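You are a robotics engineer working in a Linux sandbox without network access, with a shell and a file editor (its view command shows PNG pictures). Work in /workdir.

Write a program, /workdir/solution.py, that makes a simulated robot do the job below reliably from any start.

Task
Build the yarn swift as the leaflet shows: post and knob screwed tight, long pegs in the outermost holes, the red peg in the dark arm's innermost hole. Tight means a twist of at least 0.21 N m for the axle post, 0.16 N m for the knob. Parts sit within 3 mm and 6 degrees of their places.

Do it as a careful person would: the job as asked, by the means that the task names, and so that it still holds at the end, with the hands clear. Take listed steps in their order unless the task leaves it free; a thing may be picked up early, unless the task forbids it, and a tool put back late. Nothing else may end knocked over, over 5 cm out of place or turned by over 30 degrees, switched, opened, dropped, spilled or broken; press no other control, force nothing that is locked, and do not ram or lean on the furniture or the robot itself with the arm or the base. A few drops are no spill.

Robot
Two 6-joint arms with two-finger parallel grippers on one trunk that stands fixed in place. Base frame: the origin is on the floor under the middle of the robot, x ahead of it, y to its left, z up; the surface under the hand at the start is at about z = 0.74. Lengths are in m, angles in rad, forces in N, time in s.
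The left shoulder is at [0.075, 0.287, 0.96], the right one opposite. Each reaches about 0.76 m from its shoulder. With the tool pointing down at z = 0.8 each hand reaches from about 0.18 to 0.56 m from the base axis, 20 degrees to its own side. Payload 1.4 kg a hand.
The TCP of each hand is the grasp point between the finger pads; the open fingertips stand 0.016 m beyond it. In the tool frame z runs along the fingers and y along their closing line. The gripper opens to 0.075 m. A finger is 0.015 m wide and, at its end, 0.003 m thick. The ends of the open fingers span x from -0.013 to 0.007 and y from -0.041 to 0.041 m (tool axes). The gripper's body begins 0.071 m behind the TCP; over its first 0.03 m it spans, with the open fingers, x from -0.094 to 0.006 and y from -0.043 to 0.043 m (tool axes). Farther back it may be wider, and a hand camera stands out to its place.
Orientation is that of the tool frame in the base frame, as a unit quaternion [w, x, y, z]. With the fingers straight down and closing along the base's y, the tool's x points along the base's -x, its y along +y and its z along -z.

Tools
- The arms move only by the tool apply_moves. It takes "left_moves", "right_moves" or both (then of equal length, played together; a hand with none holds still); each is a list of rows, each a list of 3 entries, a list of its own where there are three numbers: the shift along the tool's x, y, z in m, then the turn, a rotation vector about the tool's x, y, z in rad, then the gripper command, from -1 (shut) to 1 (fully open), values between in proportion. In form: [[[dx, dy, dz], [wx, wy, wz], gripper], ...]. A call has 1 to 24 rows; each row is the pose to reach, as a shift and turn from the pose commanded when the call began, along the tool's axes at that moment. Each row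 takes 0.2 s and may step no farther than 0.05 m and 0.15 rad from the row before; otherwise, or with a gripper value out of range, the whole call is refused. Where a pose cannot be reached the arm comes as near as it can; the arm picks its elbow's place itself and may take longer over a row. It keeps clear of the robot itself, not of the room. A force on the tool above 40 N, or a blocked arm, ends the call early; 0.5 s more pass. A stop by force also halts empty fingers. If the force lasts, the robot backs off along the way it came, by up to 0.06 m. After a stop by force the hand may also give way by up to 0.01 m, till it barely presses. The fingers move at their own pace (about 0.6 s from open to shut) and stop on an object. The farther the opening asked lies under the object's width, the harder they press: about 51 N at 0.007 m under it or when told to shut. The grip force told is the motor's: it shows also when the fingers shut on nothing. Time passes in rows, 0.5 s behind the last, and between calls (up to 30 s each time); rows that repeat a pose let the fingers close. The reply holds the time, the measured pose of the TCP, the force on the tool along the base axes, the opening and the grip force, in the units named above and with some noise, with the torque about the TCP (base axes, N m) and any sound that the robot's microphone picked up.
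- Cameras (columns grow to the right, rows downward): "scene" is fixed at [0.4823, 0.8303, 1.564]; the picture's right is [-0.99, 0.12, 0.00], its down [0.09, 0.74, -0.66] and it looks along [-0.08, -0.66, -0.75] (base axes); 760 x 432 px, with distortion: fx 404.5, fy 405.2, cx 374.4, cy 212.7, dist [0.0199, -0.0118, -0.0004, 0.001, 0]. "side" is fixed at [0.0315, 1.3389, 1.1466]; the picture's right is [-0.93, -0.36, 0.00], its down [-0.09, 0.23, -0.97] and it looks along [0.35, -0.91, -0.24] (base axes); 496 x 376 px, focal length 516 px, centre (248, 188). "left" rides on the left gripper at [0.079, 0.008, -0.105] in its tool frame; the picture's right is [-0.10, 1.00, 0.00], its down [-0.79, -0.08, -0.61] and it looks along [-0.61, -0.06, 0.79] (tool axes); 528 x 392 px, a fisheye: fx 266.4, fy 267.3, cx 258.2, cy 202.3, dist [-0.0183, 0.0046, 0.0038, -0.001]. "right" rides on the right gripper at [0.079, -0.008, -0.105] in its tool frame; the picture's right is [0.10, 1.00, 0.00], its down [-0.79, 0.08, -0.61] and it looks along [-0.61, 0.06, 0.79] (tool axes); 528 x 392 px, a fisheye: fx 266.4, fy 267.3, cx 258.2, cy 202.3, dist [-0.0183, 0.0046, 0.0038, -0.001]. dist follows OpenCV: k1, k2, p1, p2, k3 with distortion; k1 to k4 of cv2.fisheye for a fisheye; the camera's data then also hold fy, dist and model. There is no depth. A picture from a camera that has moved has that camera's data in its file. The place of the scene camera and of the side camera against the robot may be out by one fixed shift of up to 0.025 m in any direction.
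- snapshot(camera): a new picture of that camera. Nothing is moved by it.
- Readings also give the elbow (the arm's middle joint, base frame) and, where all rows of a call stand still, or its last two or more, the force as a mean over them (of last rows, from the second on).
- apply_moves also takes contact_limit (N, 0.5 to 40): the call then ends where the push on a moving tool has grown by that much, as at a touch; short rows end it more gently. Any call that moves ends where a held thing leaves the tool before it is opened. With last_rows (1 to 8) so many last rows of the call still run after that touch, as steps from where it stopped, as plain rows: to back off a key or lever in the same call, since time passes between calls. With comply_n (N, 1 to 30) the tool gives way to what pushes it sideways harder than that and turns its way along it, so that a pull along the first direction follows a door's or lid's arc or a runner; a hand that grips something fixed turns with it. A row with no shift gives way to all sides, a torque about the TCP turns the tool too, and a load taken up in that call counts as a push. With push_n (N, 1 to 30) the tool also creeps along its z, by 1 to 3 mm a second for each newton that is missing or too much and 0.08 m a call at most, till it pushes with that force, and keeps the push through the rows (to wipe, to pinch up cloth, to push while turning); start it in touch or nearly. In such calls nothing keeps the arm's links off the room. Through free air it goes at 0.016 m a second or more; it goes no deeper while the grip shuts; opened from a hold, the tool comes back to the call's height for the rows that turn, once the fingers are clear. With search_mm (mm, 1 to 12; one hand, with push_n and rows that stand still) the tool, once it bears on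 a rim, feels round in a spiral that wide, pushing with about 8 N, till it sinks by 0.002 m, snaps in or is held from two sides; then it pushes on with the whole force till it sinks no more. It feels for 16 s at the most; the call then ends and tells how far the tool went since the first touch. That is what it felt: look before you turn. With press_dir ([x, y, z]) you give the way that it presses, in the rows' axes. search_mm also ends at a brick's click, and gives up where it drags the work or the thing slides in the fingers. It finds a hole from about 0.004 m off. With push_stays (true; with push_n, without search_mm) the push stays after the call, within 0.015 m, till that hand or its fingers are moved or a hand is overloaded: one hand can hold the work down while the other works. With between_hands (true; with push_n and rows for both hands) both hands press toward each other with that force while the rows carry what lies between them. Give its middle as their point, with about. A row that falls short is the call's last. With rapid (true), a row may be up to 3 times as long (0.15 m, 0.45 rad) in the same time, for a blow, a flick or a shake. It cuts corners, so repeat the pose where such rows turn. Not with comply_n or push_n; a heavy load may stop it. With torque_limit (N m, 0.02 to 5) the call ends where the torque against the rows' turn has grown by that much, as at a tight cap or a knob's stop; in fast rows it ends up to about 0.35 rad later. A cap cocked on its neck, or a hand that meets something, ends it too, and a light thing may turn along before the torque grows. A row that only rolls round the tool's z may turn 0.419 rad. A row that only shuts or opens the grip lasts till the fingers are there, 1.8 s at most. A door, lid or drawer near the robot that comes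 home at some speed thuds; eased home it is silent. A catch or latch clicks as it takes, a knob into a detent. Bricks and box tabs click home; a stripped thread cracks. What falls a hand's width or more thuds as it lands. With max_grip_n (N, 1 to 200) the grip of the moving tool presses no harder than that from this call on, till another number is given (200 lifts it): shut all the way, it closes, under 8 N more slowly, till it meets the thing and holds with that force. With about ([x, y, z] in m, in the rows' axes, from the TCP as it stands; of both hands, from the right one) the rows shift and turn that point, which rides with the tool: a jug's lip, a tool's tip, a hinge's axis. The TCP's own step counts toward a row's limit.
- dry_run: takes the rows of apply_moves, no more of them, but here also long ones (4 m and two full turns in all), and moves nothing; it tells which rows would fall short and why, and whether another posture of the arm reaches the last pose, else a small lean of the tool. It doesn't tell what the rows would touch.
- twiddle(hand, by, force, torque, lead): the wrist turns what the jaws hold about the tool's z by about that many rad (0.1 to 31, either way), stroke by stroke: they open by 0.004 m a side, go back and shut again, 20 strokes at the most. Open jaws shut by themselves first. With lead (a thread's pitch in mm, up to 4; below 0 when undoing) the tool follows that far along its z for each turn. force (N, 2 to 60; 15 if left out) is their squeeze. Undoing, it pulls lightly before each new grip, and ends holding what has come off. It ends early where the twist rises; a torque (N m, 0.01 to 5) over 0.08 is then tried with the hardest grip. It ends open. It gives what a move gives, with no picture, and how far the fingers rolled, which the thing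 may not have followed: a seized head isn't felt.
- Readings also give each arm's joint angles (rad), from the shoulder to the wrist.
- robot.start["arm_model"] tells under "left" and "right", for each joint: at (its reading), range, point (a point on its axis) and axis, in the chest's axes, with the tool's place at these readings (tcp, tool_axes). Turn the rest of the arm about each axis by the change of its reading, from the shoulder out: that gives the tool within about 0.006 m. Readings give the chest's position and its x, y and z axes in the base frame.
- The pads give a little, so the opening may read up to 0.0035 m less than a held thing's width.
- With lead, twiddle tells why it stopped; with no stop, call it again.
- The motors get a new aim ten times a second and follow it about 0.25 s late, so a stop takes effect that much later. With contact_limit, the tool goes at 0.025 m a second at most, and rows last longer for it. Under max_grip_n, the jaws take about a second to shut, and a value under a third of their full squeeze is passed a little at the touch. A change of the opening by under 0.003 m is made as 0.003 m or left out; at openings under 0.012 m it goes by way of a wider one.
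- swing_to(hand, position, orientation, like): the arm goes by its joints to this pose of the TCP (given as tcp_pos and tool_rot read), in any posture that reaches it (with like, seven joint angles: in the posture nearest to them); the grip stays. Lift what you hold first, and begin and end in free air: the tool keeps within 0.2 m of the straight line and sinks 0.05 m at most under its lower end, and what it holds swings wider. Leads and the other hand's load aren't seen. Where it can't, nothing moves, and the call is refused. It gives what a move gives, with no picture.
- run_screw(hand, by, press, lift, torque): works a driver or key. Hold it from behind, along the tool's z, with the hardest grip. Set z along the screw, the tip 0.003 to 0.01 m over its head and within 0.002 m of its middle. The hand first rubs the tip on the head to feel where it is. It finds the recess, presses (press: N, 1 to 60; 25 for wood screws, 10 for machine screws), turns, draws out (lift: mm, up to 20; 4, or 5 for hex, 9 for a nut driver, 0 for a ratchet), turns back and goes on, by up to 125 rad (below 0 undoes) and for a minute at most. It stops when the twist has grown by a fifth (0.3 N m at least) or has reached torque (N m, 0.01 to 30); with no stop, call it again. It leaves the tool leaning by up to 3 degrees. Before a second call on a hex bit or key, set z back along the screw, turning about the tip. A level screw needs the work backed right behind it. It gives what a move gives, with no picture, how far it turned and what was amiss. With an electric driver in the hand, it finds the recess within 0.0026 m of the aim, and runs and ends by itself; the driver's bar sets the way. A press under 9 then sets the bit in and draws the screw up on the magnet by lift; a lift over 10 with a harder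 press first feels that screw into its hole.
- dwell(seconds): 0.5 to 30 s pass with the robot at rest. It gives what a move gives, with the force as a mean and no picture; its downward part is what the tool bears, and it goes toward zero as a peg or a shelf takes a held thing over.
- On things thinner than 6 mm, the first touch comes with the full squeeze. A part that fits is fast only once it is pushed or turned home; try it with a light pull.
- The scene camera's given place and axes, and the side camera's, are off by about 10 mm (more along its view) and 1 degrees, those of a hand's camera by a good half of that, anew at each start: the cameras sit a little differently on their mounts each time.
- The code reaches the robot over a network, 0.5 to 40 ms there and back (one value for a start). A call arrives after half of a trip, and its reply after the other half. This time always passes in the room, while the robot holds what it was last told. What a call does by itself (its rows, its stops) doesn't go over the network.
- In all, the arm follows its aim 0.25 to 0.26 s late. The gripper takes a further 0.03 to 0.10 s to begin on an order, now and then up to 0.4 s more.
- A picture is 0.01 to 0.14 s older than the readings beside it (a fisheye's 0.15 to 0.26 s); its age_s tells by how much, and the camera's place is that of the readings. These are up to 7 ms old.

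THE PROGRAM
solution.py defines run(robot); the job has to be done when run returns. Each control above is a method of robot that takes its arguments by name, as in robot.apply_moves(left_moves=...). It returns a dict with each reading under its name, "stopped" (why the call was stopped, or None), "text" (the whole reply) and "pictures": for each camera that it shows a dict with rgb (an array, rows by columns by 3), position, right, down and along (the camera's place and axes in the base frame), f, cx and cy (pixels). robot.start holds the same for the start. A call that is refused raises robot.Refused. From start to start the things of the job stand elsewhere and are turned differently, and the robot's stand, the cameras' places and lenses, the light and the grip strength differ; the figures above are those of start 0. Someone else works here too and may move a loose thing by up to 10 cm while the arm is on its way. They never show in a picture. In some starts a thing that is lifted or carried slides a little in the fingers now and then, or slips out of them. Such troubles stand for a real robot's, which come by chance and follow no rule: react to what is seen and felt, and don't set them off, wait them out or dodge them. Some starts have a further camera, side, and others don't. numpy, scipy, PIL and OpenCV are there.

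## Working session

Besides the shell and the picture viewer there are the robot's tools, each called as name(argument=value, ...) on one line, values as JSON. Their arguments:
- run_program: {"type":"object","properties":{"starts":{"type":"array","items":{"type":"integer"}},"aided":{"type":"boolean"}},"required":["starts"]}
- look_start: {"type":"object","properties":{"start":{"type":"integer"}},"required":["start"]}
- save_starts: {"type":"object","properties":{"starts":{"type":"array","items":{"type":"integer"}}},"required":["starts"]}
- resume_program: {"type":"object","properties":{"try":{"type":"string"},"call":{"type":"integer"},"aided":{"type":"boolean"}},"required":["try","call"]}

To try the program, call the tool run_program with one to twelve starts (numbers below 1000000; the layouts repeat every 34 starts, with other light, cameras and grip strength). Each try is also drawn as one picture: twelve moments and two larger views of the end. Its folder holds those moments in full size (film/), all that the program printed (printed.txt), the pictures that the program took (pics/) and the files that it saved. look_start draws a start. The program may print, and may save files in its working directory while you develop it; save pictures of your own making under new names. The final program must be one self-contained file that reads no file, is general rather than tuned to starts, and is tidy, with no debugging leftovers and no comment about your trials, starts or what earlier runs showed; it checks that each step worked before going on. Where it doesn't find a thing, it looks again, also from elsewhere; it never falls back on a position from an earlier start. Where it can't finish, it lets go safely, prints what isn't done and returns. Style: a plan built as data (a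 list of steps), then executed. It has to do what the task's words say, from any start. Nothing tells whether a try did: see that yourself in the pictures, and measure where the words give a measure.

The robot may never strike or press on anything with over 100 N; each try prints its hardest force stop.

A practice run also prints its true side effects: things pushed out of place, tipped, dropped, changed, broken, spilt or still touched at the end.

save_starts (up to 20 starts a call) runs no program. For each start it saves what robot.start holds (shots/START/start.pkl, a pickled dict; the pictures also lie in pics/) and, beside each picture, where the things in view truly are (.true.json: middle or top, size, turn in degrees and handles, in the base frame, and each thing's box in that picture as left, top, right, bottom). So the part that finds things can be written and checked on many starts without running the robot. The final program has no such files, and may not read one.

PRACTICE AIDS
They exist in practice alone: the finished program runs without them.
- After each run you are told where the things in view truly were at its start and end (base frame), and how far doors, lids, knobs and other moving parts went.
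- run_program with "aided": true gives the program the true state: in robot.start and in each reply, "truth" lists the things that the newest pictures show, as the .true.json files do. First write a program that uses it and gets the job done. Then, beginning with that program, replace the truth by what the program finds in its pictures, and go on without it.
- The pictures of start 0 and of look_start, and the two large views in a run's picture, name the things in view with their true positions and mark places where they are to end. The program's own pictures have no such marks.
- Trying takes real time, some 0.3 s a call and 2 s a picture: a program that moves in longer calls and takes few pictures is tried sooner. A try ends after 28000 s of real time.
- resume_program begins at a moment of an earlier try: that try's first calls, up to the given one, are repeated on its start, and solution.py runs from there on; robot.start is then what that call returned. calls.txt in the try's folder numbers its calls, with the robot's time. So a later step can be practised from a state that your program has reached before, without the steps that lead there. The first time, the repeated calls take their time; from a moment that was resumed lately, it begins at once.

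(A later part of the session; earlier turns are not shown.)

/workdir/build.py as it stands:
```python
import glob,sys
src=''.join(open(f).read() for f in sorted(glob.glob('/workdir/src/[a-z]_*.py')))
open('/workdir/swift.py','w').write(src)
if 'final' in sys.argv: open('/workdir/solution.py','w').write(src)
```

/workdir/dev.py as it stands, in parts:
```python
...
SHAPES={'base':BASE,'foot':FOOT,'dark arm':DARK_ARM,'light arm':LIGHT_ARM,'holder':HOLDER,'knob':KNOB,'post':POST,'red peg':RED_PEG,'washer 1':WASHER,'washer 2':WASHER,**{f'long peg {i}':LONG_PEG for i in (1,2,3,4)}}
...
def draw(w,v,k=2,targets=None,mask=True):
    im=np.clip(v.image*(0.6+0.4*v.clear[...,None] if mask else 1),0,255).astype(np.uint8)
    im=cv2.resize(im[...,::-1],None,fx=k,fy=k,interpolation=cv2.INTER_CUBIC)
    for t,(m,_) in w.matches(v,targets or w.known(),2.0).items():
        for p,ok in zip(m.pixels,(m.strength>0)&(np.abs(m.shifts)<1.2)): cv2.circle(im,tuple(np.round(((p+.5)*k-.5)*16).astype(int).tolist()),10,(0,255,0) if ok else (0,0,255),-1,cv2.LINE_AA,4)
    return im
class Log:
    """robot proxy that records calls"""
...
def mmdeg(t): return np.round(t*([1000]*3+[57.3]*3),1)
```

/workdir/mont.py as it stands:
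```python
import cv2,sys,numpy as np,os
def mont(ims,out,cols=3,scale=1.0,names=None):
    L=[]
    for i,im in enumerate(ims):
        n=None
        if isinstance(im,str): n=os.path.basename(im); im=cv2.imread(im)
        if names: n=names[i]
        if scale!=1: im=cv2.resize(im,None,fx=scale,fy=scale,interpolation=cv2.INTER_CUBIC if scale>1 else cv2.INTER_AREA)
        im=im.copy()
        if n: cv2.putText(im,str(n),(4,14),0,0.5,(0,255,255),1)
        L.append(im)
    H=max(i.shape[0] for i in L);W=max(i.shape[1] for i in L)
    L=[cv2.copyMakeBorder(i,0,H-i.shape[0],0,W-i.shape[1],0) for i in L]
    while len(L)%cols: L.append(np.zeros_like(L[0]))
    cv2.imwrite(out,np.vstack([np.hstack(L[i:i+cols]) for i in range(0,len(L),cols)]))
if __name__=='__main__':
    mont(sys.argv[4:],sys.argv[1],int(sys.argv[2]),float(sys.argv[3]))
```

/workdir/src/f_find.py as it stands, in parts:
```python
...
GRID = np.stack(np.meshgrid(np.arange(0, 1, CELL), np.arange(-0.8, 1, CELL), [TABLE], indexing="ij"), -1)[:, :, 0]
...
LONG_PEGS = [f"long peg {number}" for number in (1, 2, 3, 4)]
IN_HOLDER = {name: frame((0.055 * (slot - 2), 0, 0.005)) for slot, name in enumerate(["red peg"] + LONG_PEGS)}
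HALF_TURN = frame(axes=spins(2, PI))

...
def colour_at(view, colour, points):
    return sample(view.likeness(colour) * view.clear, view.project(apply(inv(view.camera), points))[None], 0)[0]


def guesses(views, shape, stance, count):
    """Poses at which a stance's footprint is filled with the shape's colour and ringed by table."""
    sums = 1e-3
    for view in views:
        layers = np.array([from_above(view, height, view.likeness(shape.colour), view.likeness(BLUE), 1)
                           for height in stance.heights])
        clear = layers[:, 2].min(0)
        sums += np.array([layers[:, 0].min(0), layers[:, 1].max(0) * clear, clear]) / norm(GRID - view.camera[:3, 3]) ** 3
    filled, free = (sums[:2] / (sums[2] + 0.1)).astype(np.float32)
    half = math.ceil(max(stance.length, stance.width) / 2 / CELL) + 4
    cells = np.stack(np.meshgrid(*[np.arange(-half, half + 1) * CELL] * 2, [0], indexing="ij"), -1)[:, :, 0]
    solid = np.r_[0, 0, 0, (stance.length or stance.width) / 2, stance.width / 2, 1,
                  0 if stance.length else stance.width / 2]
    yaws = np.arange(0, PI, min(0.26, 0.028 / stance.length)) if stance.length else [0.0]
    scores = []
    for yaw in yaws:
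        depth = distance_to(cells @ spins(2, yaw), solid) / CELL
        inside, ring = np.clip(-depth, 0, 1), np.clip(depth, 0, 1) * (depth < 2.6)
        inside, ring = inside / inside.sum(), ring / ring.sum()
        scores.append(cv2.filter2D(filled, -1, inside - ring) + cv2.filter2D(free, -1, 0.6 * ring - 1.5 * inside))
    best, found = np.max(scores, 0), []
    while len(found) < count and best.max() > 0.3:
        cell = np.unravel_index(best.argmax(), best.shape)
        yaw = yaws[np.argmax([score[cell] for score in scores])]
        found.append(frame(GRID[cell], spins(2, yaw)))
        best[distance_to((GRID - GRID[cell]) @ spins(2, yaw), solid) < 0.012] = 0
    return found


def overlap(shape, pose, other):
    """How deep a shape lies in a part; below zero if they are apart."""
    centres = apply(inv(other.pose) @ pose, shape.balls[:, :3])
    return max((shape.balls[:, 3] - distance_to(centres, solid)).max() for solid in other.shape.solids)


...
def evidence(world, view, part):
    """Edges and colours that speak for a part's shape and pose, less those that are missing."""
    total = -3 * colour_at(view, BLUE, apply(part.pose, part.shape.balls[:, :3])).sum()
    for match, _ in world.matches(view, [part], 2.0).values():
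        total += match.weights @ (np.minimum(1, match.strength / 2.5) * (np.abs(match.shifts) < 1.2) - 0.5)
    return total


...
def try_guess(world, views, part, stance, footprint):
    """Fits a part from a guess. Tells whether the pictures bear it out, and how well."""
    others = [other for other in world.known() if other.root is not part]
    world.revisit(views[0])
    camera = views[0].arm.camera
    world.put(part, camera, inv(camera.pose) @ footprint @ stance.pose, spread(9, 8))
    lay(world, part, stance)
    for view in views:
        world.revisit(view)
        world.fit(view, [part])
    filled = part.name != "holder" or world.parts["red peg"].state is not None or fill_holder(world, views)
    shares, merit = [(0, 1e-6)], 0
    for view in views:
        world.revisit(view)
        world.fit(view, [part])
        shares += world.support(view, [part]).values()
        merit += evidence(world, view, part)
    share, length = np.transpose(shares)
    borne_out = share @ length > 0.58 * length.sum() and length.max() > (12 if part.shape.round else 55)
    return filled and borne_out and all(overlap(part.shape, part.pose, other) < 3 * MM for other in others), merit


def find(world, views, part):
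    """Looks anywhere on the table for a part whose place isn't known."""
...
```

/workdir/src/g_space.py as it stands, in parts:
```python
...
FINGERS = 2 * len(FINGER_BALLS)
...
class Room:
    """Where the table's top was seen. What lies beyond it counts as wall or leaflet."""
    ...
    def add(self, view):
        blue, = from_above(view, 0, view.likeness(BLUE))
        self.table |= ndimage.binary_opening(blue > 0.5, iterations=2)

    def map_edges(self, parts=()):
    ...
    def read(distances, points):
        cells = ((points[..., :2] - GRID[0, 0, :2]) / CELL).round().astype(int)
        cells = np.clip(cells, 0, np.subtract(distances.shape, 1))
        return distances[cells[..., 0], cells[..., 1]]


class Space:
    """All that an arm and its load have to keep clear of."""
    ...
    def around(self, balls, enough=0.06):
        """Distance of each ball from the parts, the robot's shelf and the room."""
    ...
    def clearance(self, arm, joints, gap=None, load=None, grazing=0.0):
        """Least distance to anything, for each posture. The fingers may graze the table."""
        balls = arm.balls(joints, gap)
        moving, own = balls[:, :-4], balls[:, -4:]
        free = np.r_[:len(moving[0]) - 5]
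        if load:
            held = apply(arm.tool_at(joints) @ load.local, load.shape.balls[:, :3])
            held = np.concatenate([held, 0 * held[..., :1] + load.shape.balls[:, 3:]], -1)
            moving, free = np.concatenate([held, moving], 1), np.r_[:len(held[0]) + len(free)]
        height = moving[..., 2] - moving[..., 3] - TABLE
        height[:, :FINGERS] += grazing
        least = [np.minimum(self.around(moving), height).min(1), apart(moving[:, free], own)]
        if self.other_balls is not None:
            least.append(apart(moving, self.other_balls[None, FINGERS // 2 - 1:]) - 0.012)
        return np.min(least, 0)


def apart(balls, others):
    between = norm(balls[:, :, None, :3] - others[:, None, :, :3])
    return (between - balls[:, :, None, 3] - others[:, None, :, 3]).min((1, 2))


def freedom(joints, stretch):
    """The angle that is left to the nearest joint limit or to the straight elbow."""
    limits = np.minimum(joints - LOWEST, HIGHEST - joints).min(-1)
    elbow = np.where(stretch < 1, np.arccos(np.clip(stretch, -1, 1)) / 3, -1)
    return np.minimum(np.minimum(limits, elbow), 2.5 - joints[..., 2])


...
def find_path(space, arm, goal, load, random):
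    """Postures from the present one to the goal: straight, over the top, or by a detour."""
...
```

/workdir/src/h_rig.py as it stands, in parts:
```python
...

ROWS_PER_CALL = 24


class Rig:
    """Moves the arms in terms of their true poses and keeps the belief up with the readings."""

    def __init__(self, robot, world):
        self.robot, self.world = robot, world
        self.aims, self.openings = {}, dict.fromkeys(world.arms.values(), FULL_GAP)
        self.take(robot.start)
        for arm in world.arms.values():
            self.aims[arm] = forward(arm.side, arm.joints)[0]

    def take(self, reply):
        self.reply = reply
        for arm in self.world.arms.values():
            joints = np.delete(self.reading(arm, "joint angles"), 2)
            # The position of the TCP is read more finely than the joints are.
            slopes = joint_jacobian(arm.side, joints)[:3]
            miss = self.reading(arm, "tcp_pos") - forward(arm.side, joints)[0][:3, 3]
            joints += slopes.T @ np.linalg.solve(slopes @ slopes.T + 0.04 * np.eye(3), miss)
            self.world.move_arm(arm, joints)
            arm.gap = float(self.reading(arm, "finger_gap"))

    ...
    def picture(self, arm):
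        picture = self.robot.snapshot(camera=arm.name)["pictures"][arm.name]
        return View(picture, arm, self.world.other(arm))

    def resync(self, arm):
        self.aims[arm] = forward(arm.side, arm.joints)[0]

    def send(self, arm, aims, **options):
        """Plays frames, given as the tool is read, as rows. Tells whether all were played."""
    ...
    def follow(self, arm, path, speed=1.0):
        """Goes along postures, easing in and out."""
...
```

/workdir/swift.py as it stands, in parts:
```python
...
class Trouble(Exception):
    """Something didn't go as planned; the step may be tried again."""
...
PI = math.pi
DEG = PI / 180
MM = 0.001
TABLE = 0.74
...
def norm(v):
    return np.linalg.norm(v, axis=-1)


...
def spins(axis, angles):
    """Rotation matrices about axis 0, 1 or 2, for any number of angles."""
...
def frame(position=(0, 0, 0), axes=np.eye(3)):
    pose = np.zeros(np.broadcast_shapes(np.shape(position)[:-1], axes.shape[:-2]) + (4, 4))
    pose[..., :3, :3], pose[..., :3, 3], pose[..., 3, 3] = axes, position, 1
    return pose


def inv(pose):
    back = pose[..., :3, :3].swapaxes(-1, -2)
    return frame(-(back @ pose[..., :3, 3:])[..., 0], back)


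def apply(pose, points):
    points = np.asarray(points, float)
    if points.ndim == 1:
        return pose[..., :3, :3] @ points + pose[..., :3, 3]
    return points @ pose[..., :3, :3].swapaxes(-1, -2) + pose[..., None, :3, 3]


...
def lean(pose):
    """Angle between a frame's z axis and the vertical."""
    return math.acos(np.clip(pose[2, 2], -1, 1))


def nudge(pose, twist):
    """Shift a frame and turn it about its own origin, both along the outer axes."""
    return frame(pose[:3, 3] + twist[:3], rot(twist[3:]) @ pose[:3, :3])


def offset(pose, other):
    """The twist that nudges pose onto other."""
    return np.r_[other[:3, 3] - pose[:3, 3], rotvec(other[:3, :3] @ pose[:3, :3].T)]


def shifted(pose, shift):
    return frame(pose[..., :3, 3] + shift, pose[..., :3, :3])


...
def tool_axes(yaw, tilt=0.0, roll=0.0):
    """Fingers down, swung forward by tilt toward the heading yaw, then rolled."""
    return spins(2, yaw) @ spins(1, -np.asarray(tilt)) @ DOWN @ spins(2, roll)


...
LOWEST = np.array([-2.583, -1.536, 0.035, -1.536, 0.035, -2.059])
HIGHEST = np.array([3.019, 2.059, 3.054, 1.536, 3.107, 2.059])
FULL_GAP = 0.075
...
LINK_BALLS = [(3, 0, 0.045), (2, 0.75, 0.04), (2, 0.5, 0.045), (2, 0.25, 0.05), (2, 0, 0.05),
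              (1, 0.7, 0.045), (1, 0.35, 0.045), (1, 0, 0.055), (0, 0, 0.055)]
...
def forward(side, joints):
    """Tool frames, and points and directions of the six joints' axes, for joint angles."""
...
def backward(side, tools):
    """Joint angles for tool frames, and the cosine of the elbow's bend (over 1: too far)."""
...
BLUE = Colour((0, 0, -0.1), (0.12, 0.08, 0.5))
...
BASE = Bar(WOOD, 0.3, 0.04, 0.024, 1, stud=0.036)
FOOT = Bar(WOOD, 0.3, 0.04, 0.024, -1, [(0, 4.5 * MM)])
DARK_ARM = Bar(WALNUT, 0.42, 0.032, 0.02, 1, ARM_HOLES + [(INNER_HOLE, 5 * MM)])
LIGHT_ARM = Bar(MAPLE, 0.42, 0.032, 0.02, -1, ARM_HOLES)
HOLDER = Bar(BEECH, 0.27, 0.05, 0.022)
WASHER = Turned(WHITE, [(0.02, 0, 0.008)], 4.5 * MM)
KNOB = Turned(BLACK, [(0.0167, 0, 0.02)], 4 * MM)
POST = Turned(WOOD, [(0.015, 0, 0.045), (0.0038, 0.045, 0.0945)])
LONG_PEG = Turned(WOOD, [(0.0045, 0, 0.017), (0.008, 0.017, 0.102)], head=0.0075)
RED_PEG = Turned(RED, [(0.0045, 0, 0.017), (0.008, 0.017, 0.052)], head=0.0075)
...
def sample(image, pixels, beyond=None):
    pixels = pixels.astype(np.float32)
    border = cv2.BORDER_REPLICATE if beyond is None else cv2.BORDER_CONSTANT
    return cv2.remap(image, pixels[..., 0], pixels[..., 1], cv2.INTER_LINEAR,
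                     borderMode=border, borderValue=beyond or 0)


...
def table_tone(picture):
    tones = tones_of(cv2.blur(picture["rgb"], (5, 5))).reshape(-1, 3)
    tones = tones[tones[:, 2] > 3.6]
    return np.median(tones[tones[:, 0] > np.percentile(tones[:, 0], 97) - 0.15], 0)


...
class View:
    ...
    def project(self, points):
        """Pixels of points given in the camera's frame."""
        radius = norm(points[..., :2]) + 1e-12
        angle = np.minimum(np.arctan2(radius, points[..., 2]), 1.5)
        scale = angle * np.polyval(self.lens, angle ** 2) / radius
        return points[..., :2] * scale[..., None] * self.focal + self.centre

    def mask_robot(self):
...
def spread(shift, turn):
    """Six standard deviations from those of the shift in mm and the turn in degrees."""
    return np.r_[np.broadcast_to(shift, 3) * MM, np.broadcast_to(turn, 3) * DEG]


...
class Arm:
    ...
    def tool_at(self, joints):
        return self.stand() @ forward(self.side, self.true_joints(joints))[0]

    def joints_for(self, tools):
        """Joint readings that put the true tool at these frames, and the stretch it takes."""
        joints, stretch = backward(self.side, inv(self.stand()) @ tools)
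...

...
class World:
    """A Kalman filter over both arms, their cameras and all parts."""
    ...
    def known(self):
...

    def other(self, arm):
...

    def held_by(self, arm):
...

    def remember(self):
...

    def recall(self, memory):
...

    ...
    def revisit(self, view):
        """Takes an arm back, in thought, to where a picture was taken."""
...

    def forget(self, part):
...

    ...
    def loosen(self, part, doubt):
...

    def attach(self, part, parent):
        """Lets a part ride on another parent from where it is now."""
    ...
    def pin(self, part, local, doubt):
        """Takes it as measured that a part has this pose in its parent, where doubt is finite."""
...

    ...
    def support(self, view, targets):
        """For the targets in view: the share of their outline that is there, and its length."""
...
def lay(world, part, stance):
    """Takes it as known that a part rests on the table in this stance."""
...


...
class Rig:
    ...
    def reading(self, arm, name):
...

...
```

View /workdir/v/a.png

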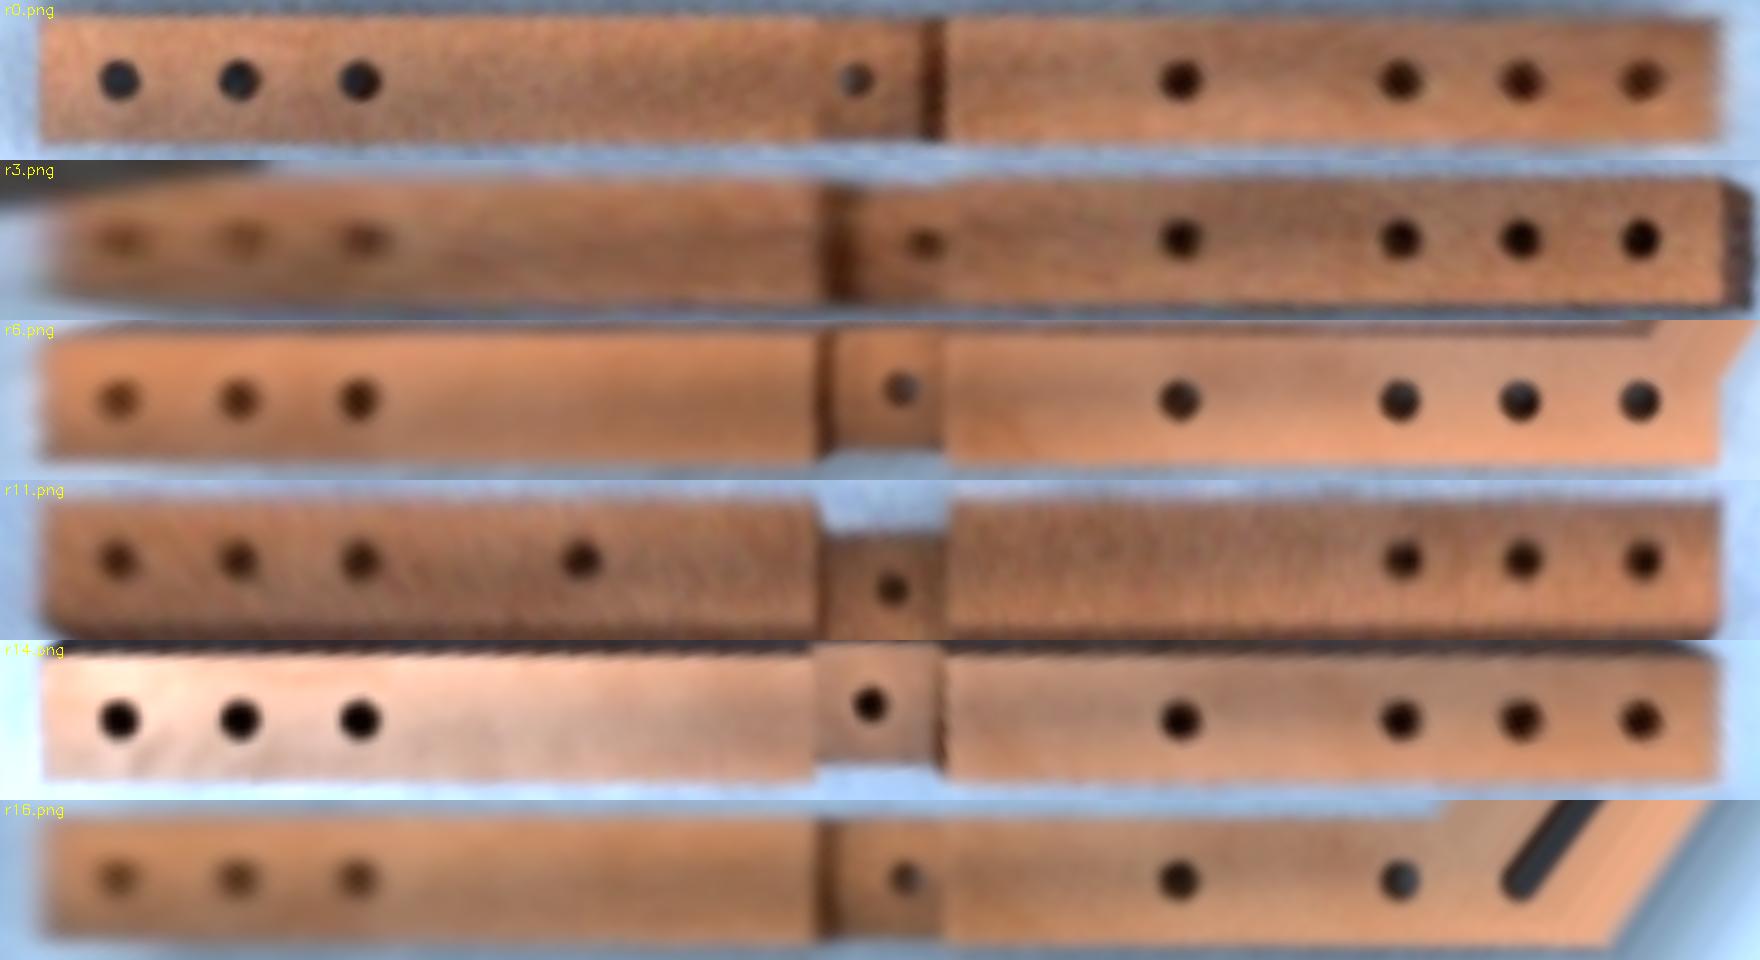

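```bash
cd /workdir && python3 - <<'E'
p='src/f_find.py'; s=open(p).read()
s=s.replace('''def guesses(''','''def coverage(view, part, colour):
    """The share of a part's spots in view that show a colour, and the share that is in view."""
    spots = apply(part.pose, part.shape.balls[:, :3])
    clear = sample(view.clear, view.project(apply(inv(view.camera), spots))[None], 0)[0]
    return colour_at(view, colour, spots).sum() / (clear.sum() + 1), clear.mean()


def guesses(''')
s=s.replace('''    shares, merit = [(0, 1e-6)], 0
''','''    shares, merit, coloured = [(0, 1e-6)], 0, 0
''')
s=s.replace('''        merit += evidence(world, view, part)
''','''        merit += evidence(world, view, part)
        coloured = max(coloured, coverage(view, part, part.shape.colour)[0])
''')
s=s.replace("    return filled and borne_out and all(overlap(part.shape, part.pose, other) < 3 * MM for other in others), merit","""    alone = all(overlap(part.shape, part.pose, other) < 3 * MM for other in others)
    return filled and borne_out and coloured > 0.45 and alone, merit""")
s=s.replace('''HALF_TURN = ''','''SHAPES = {"holder": HOLDER, "light arm": LIGHT_ARM, "dark arm": DARK_ARM, "base": BASE, "foot": FOOT,
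          "knob": KNOB, "washer 1": WASHER, "washer 2": WASHER, "post": POST, "red peg": RED_PEG,
          **dict.fromkeys(LONG_PEGS, LONG_PEG)}
HALF_TURN = ''')
open(p,'w').write(s)

p='src/g_space.py'; s=open(p).read()
old=s[s.index("        balls = arm.balls(joints, gap)\n"):s.index("def apart(")]
new='''        balls = arm.balls(joints, gap)
        moving, own, hand = balls[:, :-4], balls[:, -4:], balls[:, :-len(LINK_BALLS)]
        if load:
            held = apply(arm.tool_at(joints) @ load.local, load.shape.balls[:, :3])
            held = np.concatenate([held, 0 * held[..., :1] + load.shape.balls[:, 3:]], -1)
            moving, hand = np.concatenate([moving, held], 1), np.concatenate([hand, held], 1)
        height = moving[..., 2] - moving[..., 3] - TABLE
        height[:, :FINGERS] += grazing
        least = [np.minimum(self.around(moving), height).min(1), apart(hand, own)]
        if self.other_balls is not None:
            least.append(apart(moving, self.other_balls[None]) - 0.012)
        return np.min(least, 0)


'''
s=s.replace(old,new)
s=s.replace('''    between = norm(balls[:, :, None, :3] - others[:, None, :, :3])
    return (between - balls''','''    here, there = balls[..., :3], others[..., :3]
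    squares = (here ** 2).sum(2)[..., None] + (there ** 2).sum(2)[:, None] - 2 * here @ there.swapaxes(1, 2)
    return (np.sqrt(np.abs(squares)) - balls''')
open(p,'w').write(s)

p='src/h_rig.py'; s=open(p).read()
s=s.replace('''ROWS_PER_CALL = 24
''','''ROWS_PER_CALL = 24
# Shaking the joints by this much frees them from their friction.
DITHER = np.array([0.008, 0.008, -0.01, 0.015, 0.015, 0.015])
''')
s=s.replace('''    def __init__(self, robot, world):
        self.robot, self.world = robot, world
        self.aims, self.openings = {}, dict.fromkeys(world.arms.values(), FULL_GAP)
        self.take(robot.start)
        for arm in world.arms.values():
            self.aims[arm] = forward(arm.side, arm.joints)[0]
''','''    def __init__(self, robot):
        self.robot, self.world, self.room = robot, World(SHAPES), Room()
        self.arms, self.parts = list(self.world.arms.values()), self.world.parts
        self.aims, self.openings = {}, dict.fromkeys(self.arms, FULL_GAP)
        self.sag = dict.fromkeys(self.arms, np.zeros(6))
        self.take(robot.start)
        for arm in self.arms:
            self.resync(arm)
''')
s=s.replace("        for arm in self.world.arms.values():\n","        for arm in self.arms:\n")
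s+='''
    def space(self, arm, without=()):
        things = [(part.shape, part.pose) for part in self.world.known()
                  if part.root.parent is not arm and part not in without]
        return Space(self.room, things, self.world.other(arm))

    def go_to(self, arm, joints):
        """Takes a free path to a posture."""
        load = self.world.held_by(arm)
        path = find_path(self.space(arm), arm, joints, load, self.world.random)
        self.follow(arm, path, 0.6 if load else 1.0)

    def go(self, arm, tool):
        self.go_to(arm, np.clip(arm.joints_for(tool)[0], LOWEST + 0.01, HIGHEST - 0.01))

    def aimed(self, arm):
        """The true pose that the present command stands for."""
        return arm.tool_at(backward(arm.side, self.aims[arm])[0] + self.sag[arm])

    def trace(self, arm, tools, shaking=0.0, **options):
        """Plays true poses as rows, with as much dither on each as is given."""
        joints = arm.joints_for(np.asarray(tools))[0] - self.sag[arm]
        joints += np.outer(shaking * (-1.0) ** np.arange(len(joints)), DITHER)
        return self.send(arm, forward(arm.side, joints)[0], **options)

    def line_to(self, arm, tool, pace):
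        start = self.aimed(arm)
        twist = offset(start, tool)
        count = math.ceil(max(norm(twist[:3]) / pace, norm(twist[3:]) / 0.08, 1))
        return [nudge(start, twist * share) for share in np.linspace(0, 1, count + 1)[1:]]

    def slide(self, arm, tool, pace=0.012):
        """Goes straight to a pose."""
        if not self.trace(arm, self.line_to(arm, tool, pace) + [tool]):
            raise Trouble(f"the {arm.name} arm was stopped on its way")

    def settle(self, arm, tool):
        """Goes straight to a pose and shakes the joints into place there."""
        line = self.line_to(arm, tool, 0.01)
        shaking = np.r_[np.zeros(len(line)), np.linspace(1, 0, 12), 0]
        if not self.trace(arm, line + [tool] * 13, shaking):
            raise Trouble(f"the {arm.name} arm was stopped on its way")
        lag = arm.joints - backward(arm.side, self.aims[arm])[0]
        self.sag[arm] = 0.5 * (self.sag[arm] + np.clip(lag, -0.02, 0.02) * [0, 1, 1, 1, 1, 1])

    def set_grip(self, arm, opening, **options):
        self.openings[arm] = min(opening, FULL_GAP)
        self.send(arm, np.array([self.aims[arm]] * 3), **options)
'''
open(p,'w').write(s)
E
cat > src/i_eyes.py <<'E'


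# ---------------------------------------------------------------- looking

# Poses from which the hands look over the table: x, y, heading and tilt. The first is a hand's rest.
LOOKOUTS = {
    "left": [(0.27, 0.3, 0, 0), (0.3, 0.12, -1.6, 0), (0.42, 0.1, -0.55, 0.4), (0.46, 0.3, 0, 0.6),
             (0.42, 0.5, 0.5, 0.4), (0.3, 0.46, 1.5, 0), (0.4, 0.34, -1, 0.25)],
    "right": [(0.27, -0.28, 0, 0), (0.3, -0.12, 1.6, 0), (0.42, -0.1, 0.55, 0.4), (0.46, -0.26, 0, 0.6),
              (0.36, -0.22, -0.9, 0.2)],
}
CREEP = spread(0.7, 1.0)
SLIP = spread(5, 8)
NUDGED = spread((5, 5, 0), (0, 0, 4))


def lookout(x, y, yaw, tilt):
    return frame((x, y, 1.0), tool_axes(yaw, tilt))


class Eyes(Rig):
    """Finds the parts and keeps track of them."""

    def __init__(self, robot):
        super().__init__(robot)
        for arm in self.arms:
            arm.table_tone = table_tone(robot.start["pictures"][arm.name])

    def rest(self, arm):
        pose = lookout(*LOOKOUTS[arm.name][0])
        if norm(offset(arm.pose, pose)) > 0.2 or norm(arm.pose[:3, 3] - pose[:3, 3]) > 0.03:
            self.go(arm, pose)

    def missing(self):
        return [part for part in self.parts.values() if part.root.state is None]

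    def family(self, root):
        return [part for part in self.world.known() if part.root is root]

    def find_missing(self, views):
        for part in self.parts.values():
            if part.state is None and part.parent is None:
                if part.name not in IN_HOLDER or self.parts["holder"].state is not None:
                    find(self.world, views, part)
        self.take(self.reply)

    def survey(self):
        """Calibrates both arms on the long parts, maps the table and finds all parts."""
        world, views = self.world, []
        for arm in self.arms[::-1]:
            self.rest(arm)
        for arm in self.arms:
            for pose in LOOKOUTS[arm.name]:
                self.go(arm, lookout(*pose))
                views.append(view := self.picture(arm))
                world.fit(view, [arm])
                view.mask_robot()
                world.fit(view, world.known())
                for part in self.missing():
                    if not part.shape.round:
                        find(world, [view], part)
            self.rest(arm)
        self.refit(views)
        for part in self.parts.values():
            world.forget(part)
        self.find_missing(views)
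        self.refit(views)
        for view in views:
            self.room.add(view)
        self.room.map_edges(world.known())

    def refit(self, views):
        for view in views:
            self.world.revisit(view)
            self.world.fit(view, self.world.known())
        self.take(self.reply)

    def verdict(self, view, part):
        """Whether a picture shows a part where it is thought to be; None if it can't tell."""
        share, length = self.world.support(view, [part]).get(part, (0, 0))
        table, in_view = coverage(view, part, BLUE)
        if table > 0.3 and in_view > 0.3:
            return False
        if length < (12 if part.shape.round else 45):
            return None
        return bool(share > 0.5) if share > 0.5 or share < 0.35 else None

    def look(self, arm):
        """Corrects the belief by a new picture, and finds again what has moved."""
        world, view, held = self.world, self.picture(arm), self.world.held_by(arm)
        if held:
            world.loosen(held, CREEP)
        roots = [part for part in world.known() if part.parent in (None, arm)]
        before = world.remember()
        world.fit(view, [part for part in world.known() if part.root in roots])
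        astray = [root for root in roots if self.verdict(view, root) is False]
        if astray:
            world.recall(before)
            world.fit(view, [part for part in world.known() if part.root in roots and part.root not in astray])
        for root in astray:
            self.follow_up(view, root)
        return view

    def follow_up(self, view, root):
        """Looks for a part near its place, then anywhere; forgets it if its place is bare."""
        world = self.world
        before, bare = world.remember(), coverage(view, root, BLUE)[0] > 0.3
        world.loosen(root, SLIP if root.parent else NUDGED)
        world.fit(view, self.family(root))
        if self.verdict(view, root):
            return
        world.recall(before)
        if root.parent is None:
            world.forget(root)
            if not find(world, [view], root) and not bare:
                world.recall(before)
E
cat > src/j_grasps.py <<'E'


# ---------------------------------------------------------------- choosing hands, grasps and regrasps

HOVER = 0.04
# Poses of a part that are all as good, how far above them it has to come in, and the largest
# angle between the fingers and the part's axis that will do.
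Place = namedtuple("Place", "poses rise steepest", defaults=(HOVER, PI))
Hop = namedtuple("Hop", "arm grasp pose place")
HOP_COST = 2.0
PAD = MM * np.array([(x, 0, z) for z in range(-24, 17) for x in range(int(0.9 * z) - 18, 8)])


def pinch(tilt, x, low, high):
    """A grasp at x whose fingertips come down to low, with the pads centred on what lies below high."""
    axes = tool_axes(0, tilt)
    pad = PAD @ axes.T
    height = low - pad[:, 2].min()
    return frame((x - pad[pad[:, 2] + height < high, 0].mean(), 0, height), axes)


def grasps_for(shape):
    """Tool frames in the part's frame, and how much each is liked."""
    tilts = DEG * np.array([-30, -15, 0, 15, 30, 40, 46])
    if not shape.round:
        places = [x for x in (0, 0.035, -0.035, 0.06, -0.06, 0.085, -0.085, 0.11, -0.11)
                  if abs(x) < shape.length / 3]
        found = [(pinch(tilt, x, 3 * MM, shape.height), -10 * abs(x) - tilt ** 2) for x in places for tilt in tilts]
    elif shape.height < shape.width:
        found = [(pinch(tilt, 0, 1.5 * MM, shape.height), -tilt ** 2) for tilt in tilts]
    else:
        height = shape.body[1] - min(0.018, 0.4 * (shape.body[1] - shape.body[0]))
        found = [(frame(height * Z, tool_axes(0, tilt)) @ frame(-depth * Z), -0.5 * tilt ** 2 - 100 * depth)
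                 for tilt in DEG * np.array([-60, -45, -30, -15, 0, 15, 30, 45, 60, 75, 90])
                 for depth in ((6 * MM,) if shape.width > 0.02 else (3 * MM, 11 * MM))]
    frames, merits = map(np.array, zip(*found))
    return frames, merits - merits.max()


GRASPS = {shape: grasps_for(shape) for shape in SHAPES.values()}


def opening_for(shape):
    return shape.width + 0.02


def equivalents(shape, pose):
    """The poses in which a part looks the same from outside."""
    if not shape.round:
        return np.array([pose, pose @ HALF_TURN])
    if lean(pose) < PI / 4:
        return pose @ frame(axes=spins(2, np.arange(24) * PI / 12))
    level = math.atan2(pose[2, 1], pose[2, 0])
    return pose @ frame(axes=spins(2, np.array([level, level + PI])))


def ease(arm, tools, rise):
    """How easily an arm reaches tool frames from above; minus infinity where it doesn't."""
    spare = np.minimum(*(freedom(*arm.joints_for(shifted(tools, height * Z))) for height in (0, rise)))
    return np.where(spare > 0.04, 3 * np.minimum(spare, 0.3) - 0.9, -np.inf)


def rate(space, arm, shape, place, grasps):
    """Scores, by pose and grasp, for holding a part at a place."""
    tools = place.poses[:, None] @ grasps
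    scores = np.where(-grasps[:, 2, 2] >= math.cos(place.steepest) - 1e-6, ease(arm, tools, place.rise), -np.inf)
    for height in (0, place.rise / 2, place.rise):
        fit = np.isfinite(scores)
        if fit.any():
            joints = arm.joints_for(shifted(tools[fit], height * Z))[0]
            clearance = space.clearance(arm, joints, opening_for(shape), grazing=0.015)
            scores[fit] += np.where(clearance > 2 * MM, 30 * np.minimum(clearance - 0.012, 0), -np.inf)
    return scores


def free_places(space, shape, stances):
    """Poses in which a part can be set down on the table, clear of everything."""
    spots = GRID[::8, ::8].reshape(-1, 3)
    spots = spots[(space.room.read(space.room.inland, spots) > 0.03) & (spots[:, 0] > 0.22) & (spots[:, 0] < 0.6)
                  & (spots[:, 1] > -0.4) & (spots[:, 1] < 0.62)]
    found = []
    for stance in stances:
        yaws = np.arange(0, 2 * PI if shape.round else PI, PI / 8 if stance.length else 7)
        poses = (frame(spots[:, None], spins(2, yaws)) @ stance.pose).reshape(-1, 4, 4)
        centres = apply(poses, shape.balls[:, :3])
        balls = np.concatenate([centres, 0 * centres[..., :1] + shape.balls[:, 3:]], -1)
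        on_table = space.room.read(space.room.inland, centres).min(1) > 0.015
        found += list(poses[on_table & (space.around(balls).min(1) > 0.015)])
    return found


def plan_hop(spaces, shape, pose, goal, spots):
    """The first pick and place of the best chain of at most three that brings a part to its goal.

    spaces gives each arm's obstacles. spots() lists places for a regrasp; they are rated by reach
    alone until a chain leads through them.
    """
    arms, (grasps, merits) = list(spaces), GRASPS[shape]
    places = [Place(equivalents(shape, pose)), goal]

    def rated(place):
        return np.concatenate([rate(spaces[arm], arm, shape, place, grasps).max(0) + merits / 2 for arm in arms])

    scores = np.array([rated(place) for place in places])
    chain = [0, 1]
    if (scores[0] + scores[1]).max() < -HOP_COST and np.isfinite(scores).any(1).all():
        places += [Place(equivalents(shape, spot)) for spot in spots()]
        rough = [np.concatenate([ease(arm, place.poses[::1 + len(place.poses) // 8, None] @ grasps, HOVER).max(0)
                                 + merits / 2 for arm in arms]) for place in places[2:]]
        scores, checked = np.vstack([scores] + rough), {0, 1}
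        while (chain := best_chain(scores)) and not checked.issuperset(chain):
            for index in set(chain) - checked:
                scores[index] = rated(places[index])
                checked.add(index)
    if not chain or not np.isfinite(scores[0] + scores[chain[1]]).any():
        return None
    which, grasp = divmod((scores[0] + scores[chain[1]]).argmax(), len(grasps))
    arm = arms[which]
    start = rate(spaces[arm], arm, shape, places[0], grasps[[grasp]]).argmax()
    return Hop(arm, inv(pose) @ places[0].poses[start] @ grasps[grasp], pose, places[chain[1]])


def best_chain(scores):
    """Indices of places from the start (0) to the goal (1); scores are by place and grasp."""
    first, last = (scores + scores[0]).max(1), (scores + scores[1]).max(1)
    first[:2] = last[:2] = -np.inf
    via = (first + last).argmax()
    chains = [((scores[0] + scores[1]).max(), [0, 1]), (first[via] + last[via] - HOP_COST, [0, via, 1])]
    arrive, leave = scores + first[:, None], scores + last[:, None]
    grasp = (arrive.max(0) + leave.max(0)).argmax()
    chains.append((arrive[:, grasp].max() + leave[:, grasp].max() - 2 * HOP_COST,
                   [0, arrive[:, grasp].argmax(), leave[:, grasp].argmax(), 1]))
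    score, chain = max(chains, key=lambda entry: entry[0])
    return chain if np.isfinite(score) else None
E
python3 - <<'E'
p='/workdir/dev.py'; s=open(p).read()
s='\n'.join(l for l in s.split('\n') if not l.startswith('SHAPES='))
s+='''
class _P(pickle.Pickler):
    def persistent_id(s,o):
        if isinstance(o,Shape): return next(k for k,v in SHAPES.items() if v is o)
        if isinstance(o,(Log,Replay)): return 'robot'
class _U(pickle.Unpickler):
    def persistent_load(s,k): return s.robot if k=='robot' else SHAPES[k]
def save(job,f): _P(open(f,'wb')).dump(job.__dict__)
def load(cls,f,robot=None):
    u=_U(open(f,'rb')); u.robot=robot; job=cls.__new__(cls); job.__dict__.update(u.load()); return job
'''
open(p,'w').write(s)
E
```

```text
(no output)
```

```bash
cd /workdir && cat > src/k_hands.py <<'E'


# ---------------------------------------------------------------- picking, placing and fitting

# What the pads leave open of a gripped part's pose, in the tool's axes.
BETWEEN_PADS = spread((np.inf, 0.3, np.inf), (0.3, np.inf, 0.3))
JOSTLED = spread((1, 1, 0), (0, 0, 0.7))


class Hands(Eyes):
    """Takes parts up, sets them down and fits them."""

    def arrive(self, arm, tool):
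        """Goes straight to a pose where there is no room to shake, and makes up for the lag."""
        self.slide(arm, tool, 0.008)
        self.slide(arm, nudge(tool, 0.8 * np.clip(offset(arm.pose, tool), -0.004, 0.004)))

    def grips(self, arm, part):
        return abs(arm.gap - part.shape.width + 0.001) < 0.005

    def pick(self, part, hop):
        world, arm = self.world, hop.arm
        self.rest(world.other(arm))
        self.openings[arm] = opening_for(part.shape)
        self.go(arm, shifted(part.pose @ hop.grasp, rise_over(part.shape, part.pose) * Z))
        self.look(arm)
        self.expect(part, hop.pose)
        self.arrive(arm, shifted(part.pose @ hop.grasp, 0.02 * Z))
        self.look(arm)
        self.expect(part, hop.pose)
        self.arrive(arm, part.pose @ hop.grasp)
        self.close_on(arm, part, hop.grasp)
        self.slide(arm, shifted(self.aimed(arm), rise_over(part.shape, part.pose) * Z), 0.008)
        self.look(arm)
        if not self.grips(arm, part):
            raise Trouble(f"the {part.name} has slipped out")

    def expect(self, part, pose):
        if part.root.state is None or norm(apply(part.pose, part.shape.balls[:, :3])
                                           - apply(pose, part.shape.balls[:, :3])).max() > 0.012:
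            raise Trouble(f"the {part.name} has moved")

    def close_on(self, arm, part, grasp):
        self.set_grip(arm, 0)
        if not self.grips(arm, part):
            raise Trouble(f"the fingers missed the {part.name}")
        self.world.attach(part, arm)
        self.world.loosen(part, spread((1, 3, 1), (2, 1, 2)))
        self.world.pin(part, inv(grasp), BETWEEN_PADS)

    def let_go(self, arm, part, parent, rise):
        """Opens the fingers and lifts them off."""
        self.world.attach(part, parent)
        self.set_grip(arm, opening_for(part.shape))
        self.sag[arm] = np.zeros(6)
        self.slide(arm, shifted(arm.pose, rise * Z))

    def best_pose(self, arm, part, place):
        scores = rate(self.space(arm), arm, part.shape, place, inv(part.local)[None])[:, 0]
        if not np.isfinite(scores).any():
            raise Trouble(f"the {part.name} can't be brought there as it is held")
        return place.poses[scores.argmax()]

    def put_down(self, arm, part, place):
        pose = self.best_pose(arm, part, place)
        self.go(arm, shifted(pose, place.rise * Z) @ inv(part.local))
        self.look(arm)
        self.settle(arm, shifted(pose, 0.008 * Z) @ inv(part.local))
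        self.slide(arm, shifted(pose, -0.003 * Z) @ inv(part.local), 0.002)
        self.let_go(arm, part, None, rise_over(part.shape, pose))
        self.world.loosen(part, spread(2, 3))
        lay(self.world, part, stance_of(part))
        self.look(arm)

    def align(self, arm, part, goal):
        """Holds a part at goal(), looking and correcting until it is there."""
        for _ in range(4):
            self.settle(arm, goal() @ inv(part.local))
            self.look(arm)
            miss = offset(part.pose, goal())
            self.note("align", part.name, miss)
            if norm(miss[:2]) < 0.4 * MM and norm(miss[3:5]) < 0.6 * DEG:
                break

    def note(self, *what):
        pass
E
python3 - <<'E'
p='/workdir/src/j_grasps.py'; s=open(p).read()
s=s.replace('''def equivalents(''','''def rise_over(shape, pose):
    return 0.06 if len(shape.stances) > 1 and lean(pose) < PI / 4 else HOVER


def stance_of(part):
    return part.shape.stances[-1 if lean(part.pose) > PI / 4 else 0]


def as_it_lies(shape, pose):
    return Place(equivalents(shape, pose), rise_over(shape, pose))


def equivalents(''')
s=s.replace("Place(equivalents(shape, pose)), goal]","as_it_lies(shape, pose), goal]").replace("[Place(equivalents(shape, spot)) for","[as_it_lies(shape, spot) for").replace("@ grasps, HOVER)","@ grasps, place.rise)")
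open(p,'w').write(s)
E
python3 build.py
cat > x.py <<'E'
from dev import *
class Job(Hands):
    def note(s,*w): print(f'[{s.robot.n}]',*[mmdeg(x) if isinstance(x,np.ndarray) and x.shape==(6,) else x for x in w],flush=True)
    def look(s,arm):
        v=super().look(arm); cv2.imwrite(f'k{s.robot.n:03d}.jpg',draw(s.world,v,2)); return v
    def mark(s,name): save(s,name+'.pkl'); print('MARK',name,'call',s.robot.n)
    def hop(s,part,goal):
        spaces={a:Space(s.room,s.space(a,[part]).things) for a in s.arms}
        return plan_hop(spaces,part.shape,part.pose,goal,lambda: free_places(spaces[s.arms[0]],part.shape,part.shape.stances))
    def show(s,arm,part,goal,tag=''):
        s.note(tag,offset(goal,part.pose),'aim',offset(arm.pose,s.aimed(arm)),'F',s.reading(arm,'contact_force'),'M',s.reading(arm,'moment'),'gap',round(arm.gap,4),s.reply['stopped'] or '')
E
cat > solution.py <<'E'
import sys; sys.path.insert(0,'/workdir')
from x import *
def run(robot):
    L=Log(robot); j=Job(L)
    try:
        j.survey(); j.mark('survey')
        base,foot=j.parts['base'],j.parts['foot']; seat=frame(axes=spins(2,PI/2))
        goal=Place(equivalents(FOOT,base.pose@seat),0.045)
        hop=j.hop(foot,goal); print(hop.arm.name,hop.grasp,hop.place is goal)
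        a=hop.arm; j.pick(foot,hop); j.note('inhand',offset(inv(hop.grasp),foot.local),a.gap)
        loc=inv(base.pose)@j.best_pose(a,foot,Place(equivalents(FOOT,base.pose@seat),0.045))
        at=lambda h: shifted(base.pose@loc,h*Z)
        j.go(a,at(.045)@inv(foot.local)); j.look(a); j.align(a,foot,lambda: at(.03)); j.note('inhand',offset(inv(hop.grasp),foot.local),a.gap); j.mark('aligned')
        for h in (26,23,20,17,12,6,2,0,-2,-4,-6):
            j.slide(a,at(h*MM)@inv(foot.local),.001); j.show(a,foot,at(0),h)
        j.let_go(a,foot,base,.05); j.world.loosen(foot,spread(2,2)); j.world.loosen(base,JOSTLED); j.look(a); j.note('seat',offset(loc,foot.local)); j.mark('foot')
    finally: L.save()
E
```

```text
(no output)
```

run_program(starts=[0], aided=true)

```text
start 0: the program ran to its end; ended at 130 s after 63 calls; force stops 0; side effects: none; picture: runs/011_start0/film.png
truly, at the start (base frame, m): swift base middle [0.398, 0.281, 0.758], turned -166.0 degrees; cross foot middle [0.247, 0.044, 0.752], turned 91.0 degrees; glide washer middle [0.589, 0.14, 0.744], turned 98.0 degrees; glide washer middle [0.385, -0.408, 0.744], turned 55.0 degrees; dark arm middle [0.505, 0.394, 0.75], turned 4.0 degrees; light arm middle [0.489, 0.517, 0.75], turned 16.0 degrees; long peg middle [0.466, -0.202, 0.803], turned -73.0 degrees; long peg middle [0.519, -0.185, 0.803], turned -73.0 degrees; long peg middle [0.571, -0.169, 0.803], turned -73.0 degrees; long peg middle [0.624, -0.153, 0.803], turned -73.0 degrees; short peg middle [0.414, -0.218, 0.779], turned -73.0 degrees; axle post middle [0.399, -0.309, 0.755], turned -166.0 degrees; knob middle [0.343, 0.161, 0.75], turned 155.0 degrees; peg holder middle [0.519, -0.185, 0.751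], turned -73.0 degrees
truly, at the end (base frame, m): swift base middle [0.398, 0.281, 0.758], turned -166.0 degrees; cross foot middle [0.398, 0.282, 0.766], turned 105.0 degrees; glide washer middle [0.589, 0.14, 0.744], turned 98.0 degrees; glide washer middle [0.385, -0.408, 0.744], turned 55.0 degrees; dark arm middle [0.505, 0.394, 0.75], turned 4.0 degrees; light arm middle [0.489, 0.517, 0.75], turned 16.0 degrees; long peg middle [0.466, -0.202, 0.803], turned -73.0 degrees; long peg middle [0.519, -0.185, 0.803], turned -73.0 degrees; long peg middle [0.571, -0.169, 0.803], turned -73.0 degrees; long peg middle [0.624, -0.153, 0.803], turned -73.0 degrees; short peg middle [0.414, -0.218, 0.779], turned -73.0 degrees; axle post middle [0.399, -0.309, 0.755], turned -166.0 degrees; knob middle [0.343, 0.161, 0.75], turned 155.0 degrees; peg holder middle [0.519, -0.185, 0.751], turned -73.0 degrees; leaflet middle [0.794, 0.105, 0.873], turned -87.0 degrees
MARK survey call 29
left [[ 1.    -0.     0.    -0.056]
 [ 0.    -1.     0.    -0.   ]
 [-0.     0.    -1.     0.019]
 [ 0.     0.     0.     1.   ]] True
[39] inhand [ 0.2  0.3 -0.4  0.2  0.3  0.2] 0.0398
[43] align foot [ 2.1  1.5  5.4  0.5 -0.7  0. ]
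[45] align foot [ 0.5  1.2  2.3  0.5 -0.3  0. ]
[47] align foot [-0.2  0.6  0.5 -0.   0.   0.1]
[49] align foot [ 1.1 -0.1  1.1  0.2 -0.1 -0.2]
[49] inhand [ 0.2  0.3 -0.3  0.2  0.2  0.2] 0.0398
MARK aligned call 49
[50] 26 [ 0.4 -0.4 28.5 -0.3 -0.2  0.2] aim [-0.5  0.4 -2.8  0.3  0.2 -0.2] F [-0.7  0.4 -2.2] M [-0.08 -0.03 -0.01] gap 0.0398 
[51] 23 [ 0.2 -0.3 24.8 -0.3 -0.3  0.2] aim [-0.4  0.2 -2.2  0.3  0.3 -0.2] F [-0.3 -0.6 -1.9] M [-0.13 -0.02  0.01] gap 0.0398 
[52] 20 [ 0.5 -0.2 22.6 -0.3 -0.3  0.2] aim [-0.7  0.1 -2.9  0.3  0.3 -0.2] F [ 0.2  0.  -0.9] M [-0.1  -0.06 -0.02] gap 0.0398 
[53] 17 [ 0.6  0.1 21.  -0.2 -0.3  0.2] aim [-0.8 -0.1 -4.2  0.2  0.3 -0.2] F [ 0.8 -0.1 -0.7] M [ 0.05  0.07 -0.05] gap 0.0398 
[54] 12 [ 0.6  1.9 18.7  0.4 -0.1  0.2] aim [-0.9 -1.8 -6.4 -0.4  0.1 -0.2] F [-0.1 -0.2  1.5] M [0.18 0.14 0.04] gap 0.0398 
[55] 6 [ 0.5  2.4 15.3  0.8 -0.2  0.2] aim [-0.4 -1.6 -8.6 -0.8  0.2 -0.1] F [-0.9  0.2  1.5] M [ 0.19  0.11 -0.01] gap 0.0398 
[56] 2 [ 0.9  2.5 11.4  1.  -0.2  0.2] aim [-1.  -1.9 -8.5 -1.   0.2 -0.2] F [-0.1 -0.6  1.7] M [ 0.23  0.07 -0.01] gap 0.0398 
[57] 0 [ 1.2  2.6  9.4  1.  -0.3  0.2] aim [-1.4 -2.4 -8.5 -0.9  0.3 -0.3] F [-0.3 -1.8  1.4] M [ 0.27  0.08 -0.01] gap 0.0398 
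[58] -2 [ 1.2  2.8  9.1  1.  -0.3  0.3] aim [ -1.4  -2.6 -10.3  -0.9   0.3  -0.3] F [-0.4 -0.5  4.5] M [0.04 0.16 0.04] gap 0.0398 
[59] -4 [ 1.2  2.6  9.1  1.  -0.3  0.2] aim [ -1.3  -1.9 -12.1  -1.    0.4  -0.2] F [ 1.  -0.2  6.2] M [0.09 0.2  0.01] gap 0.0398 
[60] -6 [ 1.3  2.7  8.8  1.1 -0.3  0.3] aim [ -1.6  -2.5 -13.8  -1.    0.4  -0.3] F [-0.7  0.4  6.6] M [0.11 0.22 0.03] gap 0.0398 
[63] seat [ 0.4  2.1 13.5  4.3 -0.   0.5]
MARK foot call 63
```

```bash
cd /workdir/runs/011_start0; ls; python3 ../../mont.py ../../v/a.png 2 0.8 k0{32,39,49,63}.jpg 2>&1 || ls k*
```

```text
aligned.pkl
calls.txt
film
film.png
foot.pkl
k031.jpg
k034.jpg
k039.jpg
k041.jpg
k043.jpg
k045.jpg
k047.jpg
k049.jpg
k063.jpg
log.pkl
pics
printed.txt
solution.py
survey.pkl
[ WARN:0@0.008] global loadsave.cpp:275 findDecoder imread_('k032.jpg'): can't open/read file: check file path/integrity
Traceback (most recent call last):
  File "/workdir/runs/011_start0/../../mont.py", line 17, in <module>
    mont(sys.argv[4:],sys.argv[1],int(sys.argv[2]),float(sys.argv[3]))
    ~~~~^^^^^^^^^^^^^^^^^^^^^^^^^^^^^^^^^^^^^^^^^^^^^^^^^^^^^^^^^^^^^^
  File "/workdir/runs/011_start0/../../mont.py", line 8, in mont
    if scale!=1: im=cv2.resize(im,None,fx=scale,fy=scale,interpolation=cv2.INTER_CUBIC if scale>1 else cv2.INTER_AREA)
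                    ~~~~~~~~~~^^^^^^^^^^^^^^^^^^^^^^^^^^^^^^^^^^^^^^^^^^^^^^^^^^^^^^^^^^^^^^^^^^^^^^^^^^^^^^^^^^^^^^^^
cv2.error: OpenCV(4.12.0) /io/opencv/modules/imgproc/src/resize.cpp:4208: error: (-215:Assertion failed) !ssize.empty() in function 'resize'

k031.jpg
k034.jpg
k039.jpg
k041.jpg
k043.jpg
k045.jpg
k047.jpg
k049.jpg
k063.jpg
```

```bash
cd /workdir/runs/011_start0; python3 ../../mont.py ../../v/a.png 2 0.75 k0{34,39,49,63}.jpg
```

```text
(no output)
```

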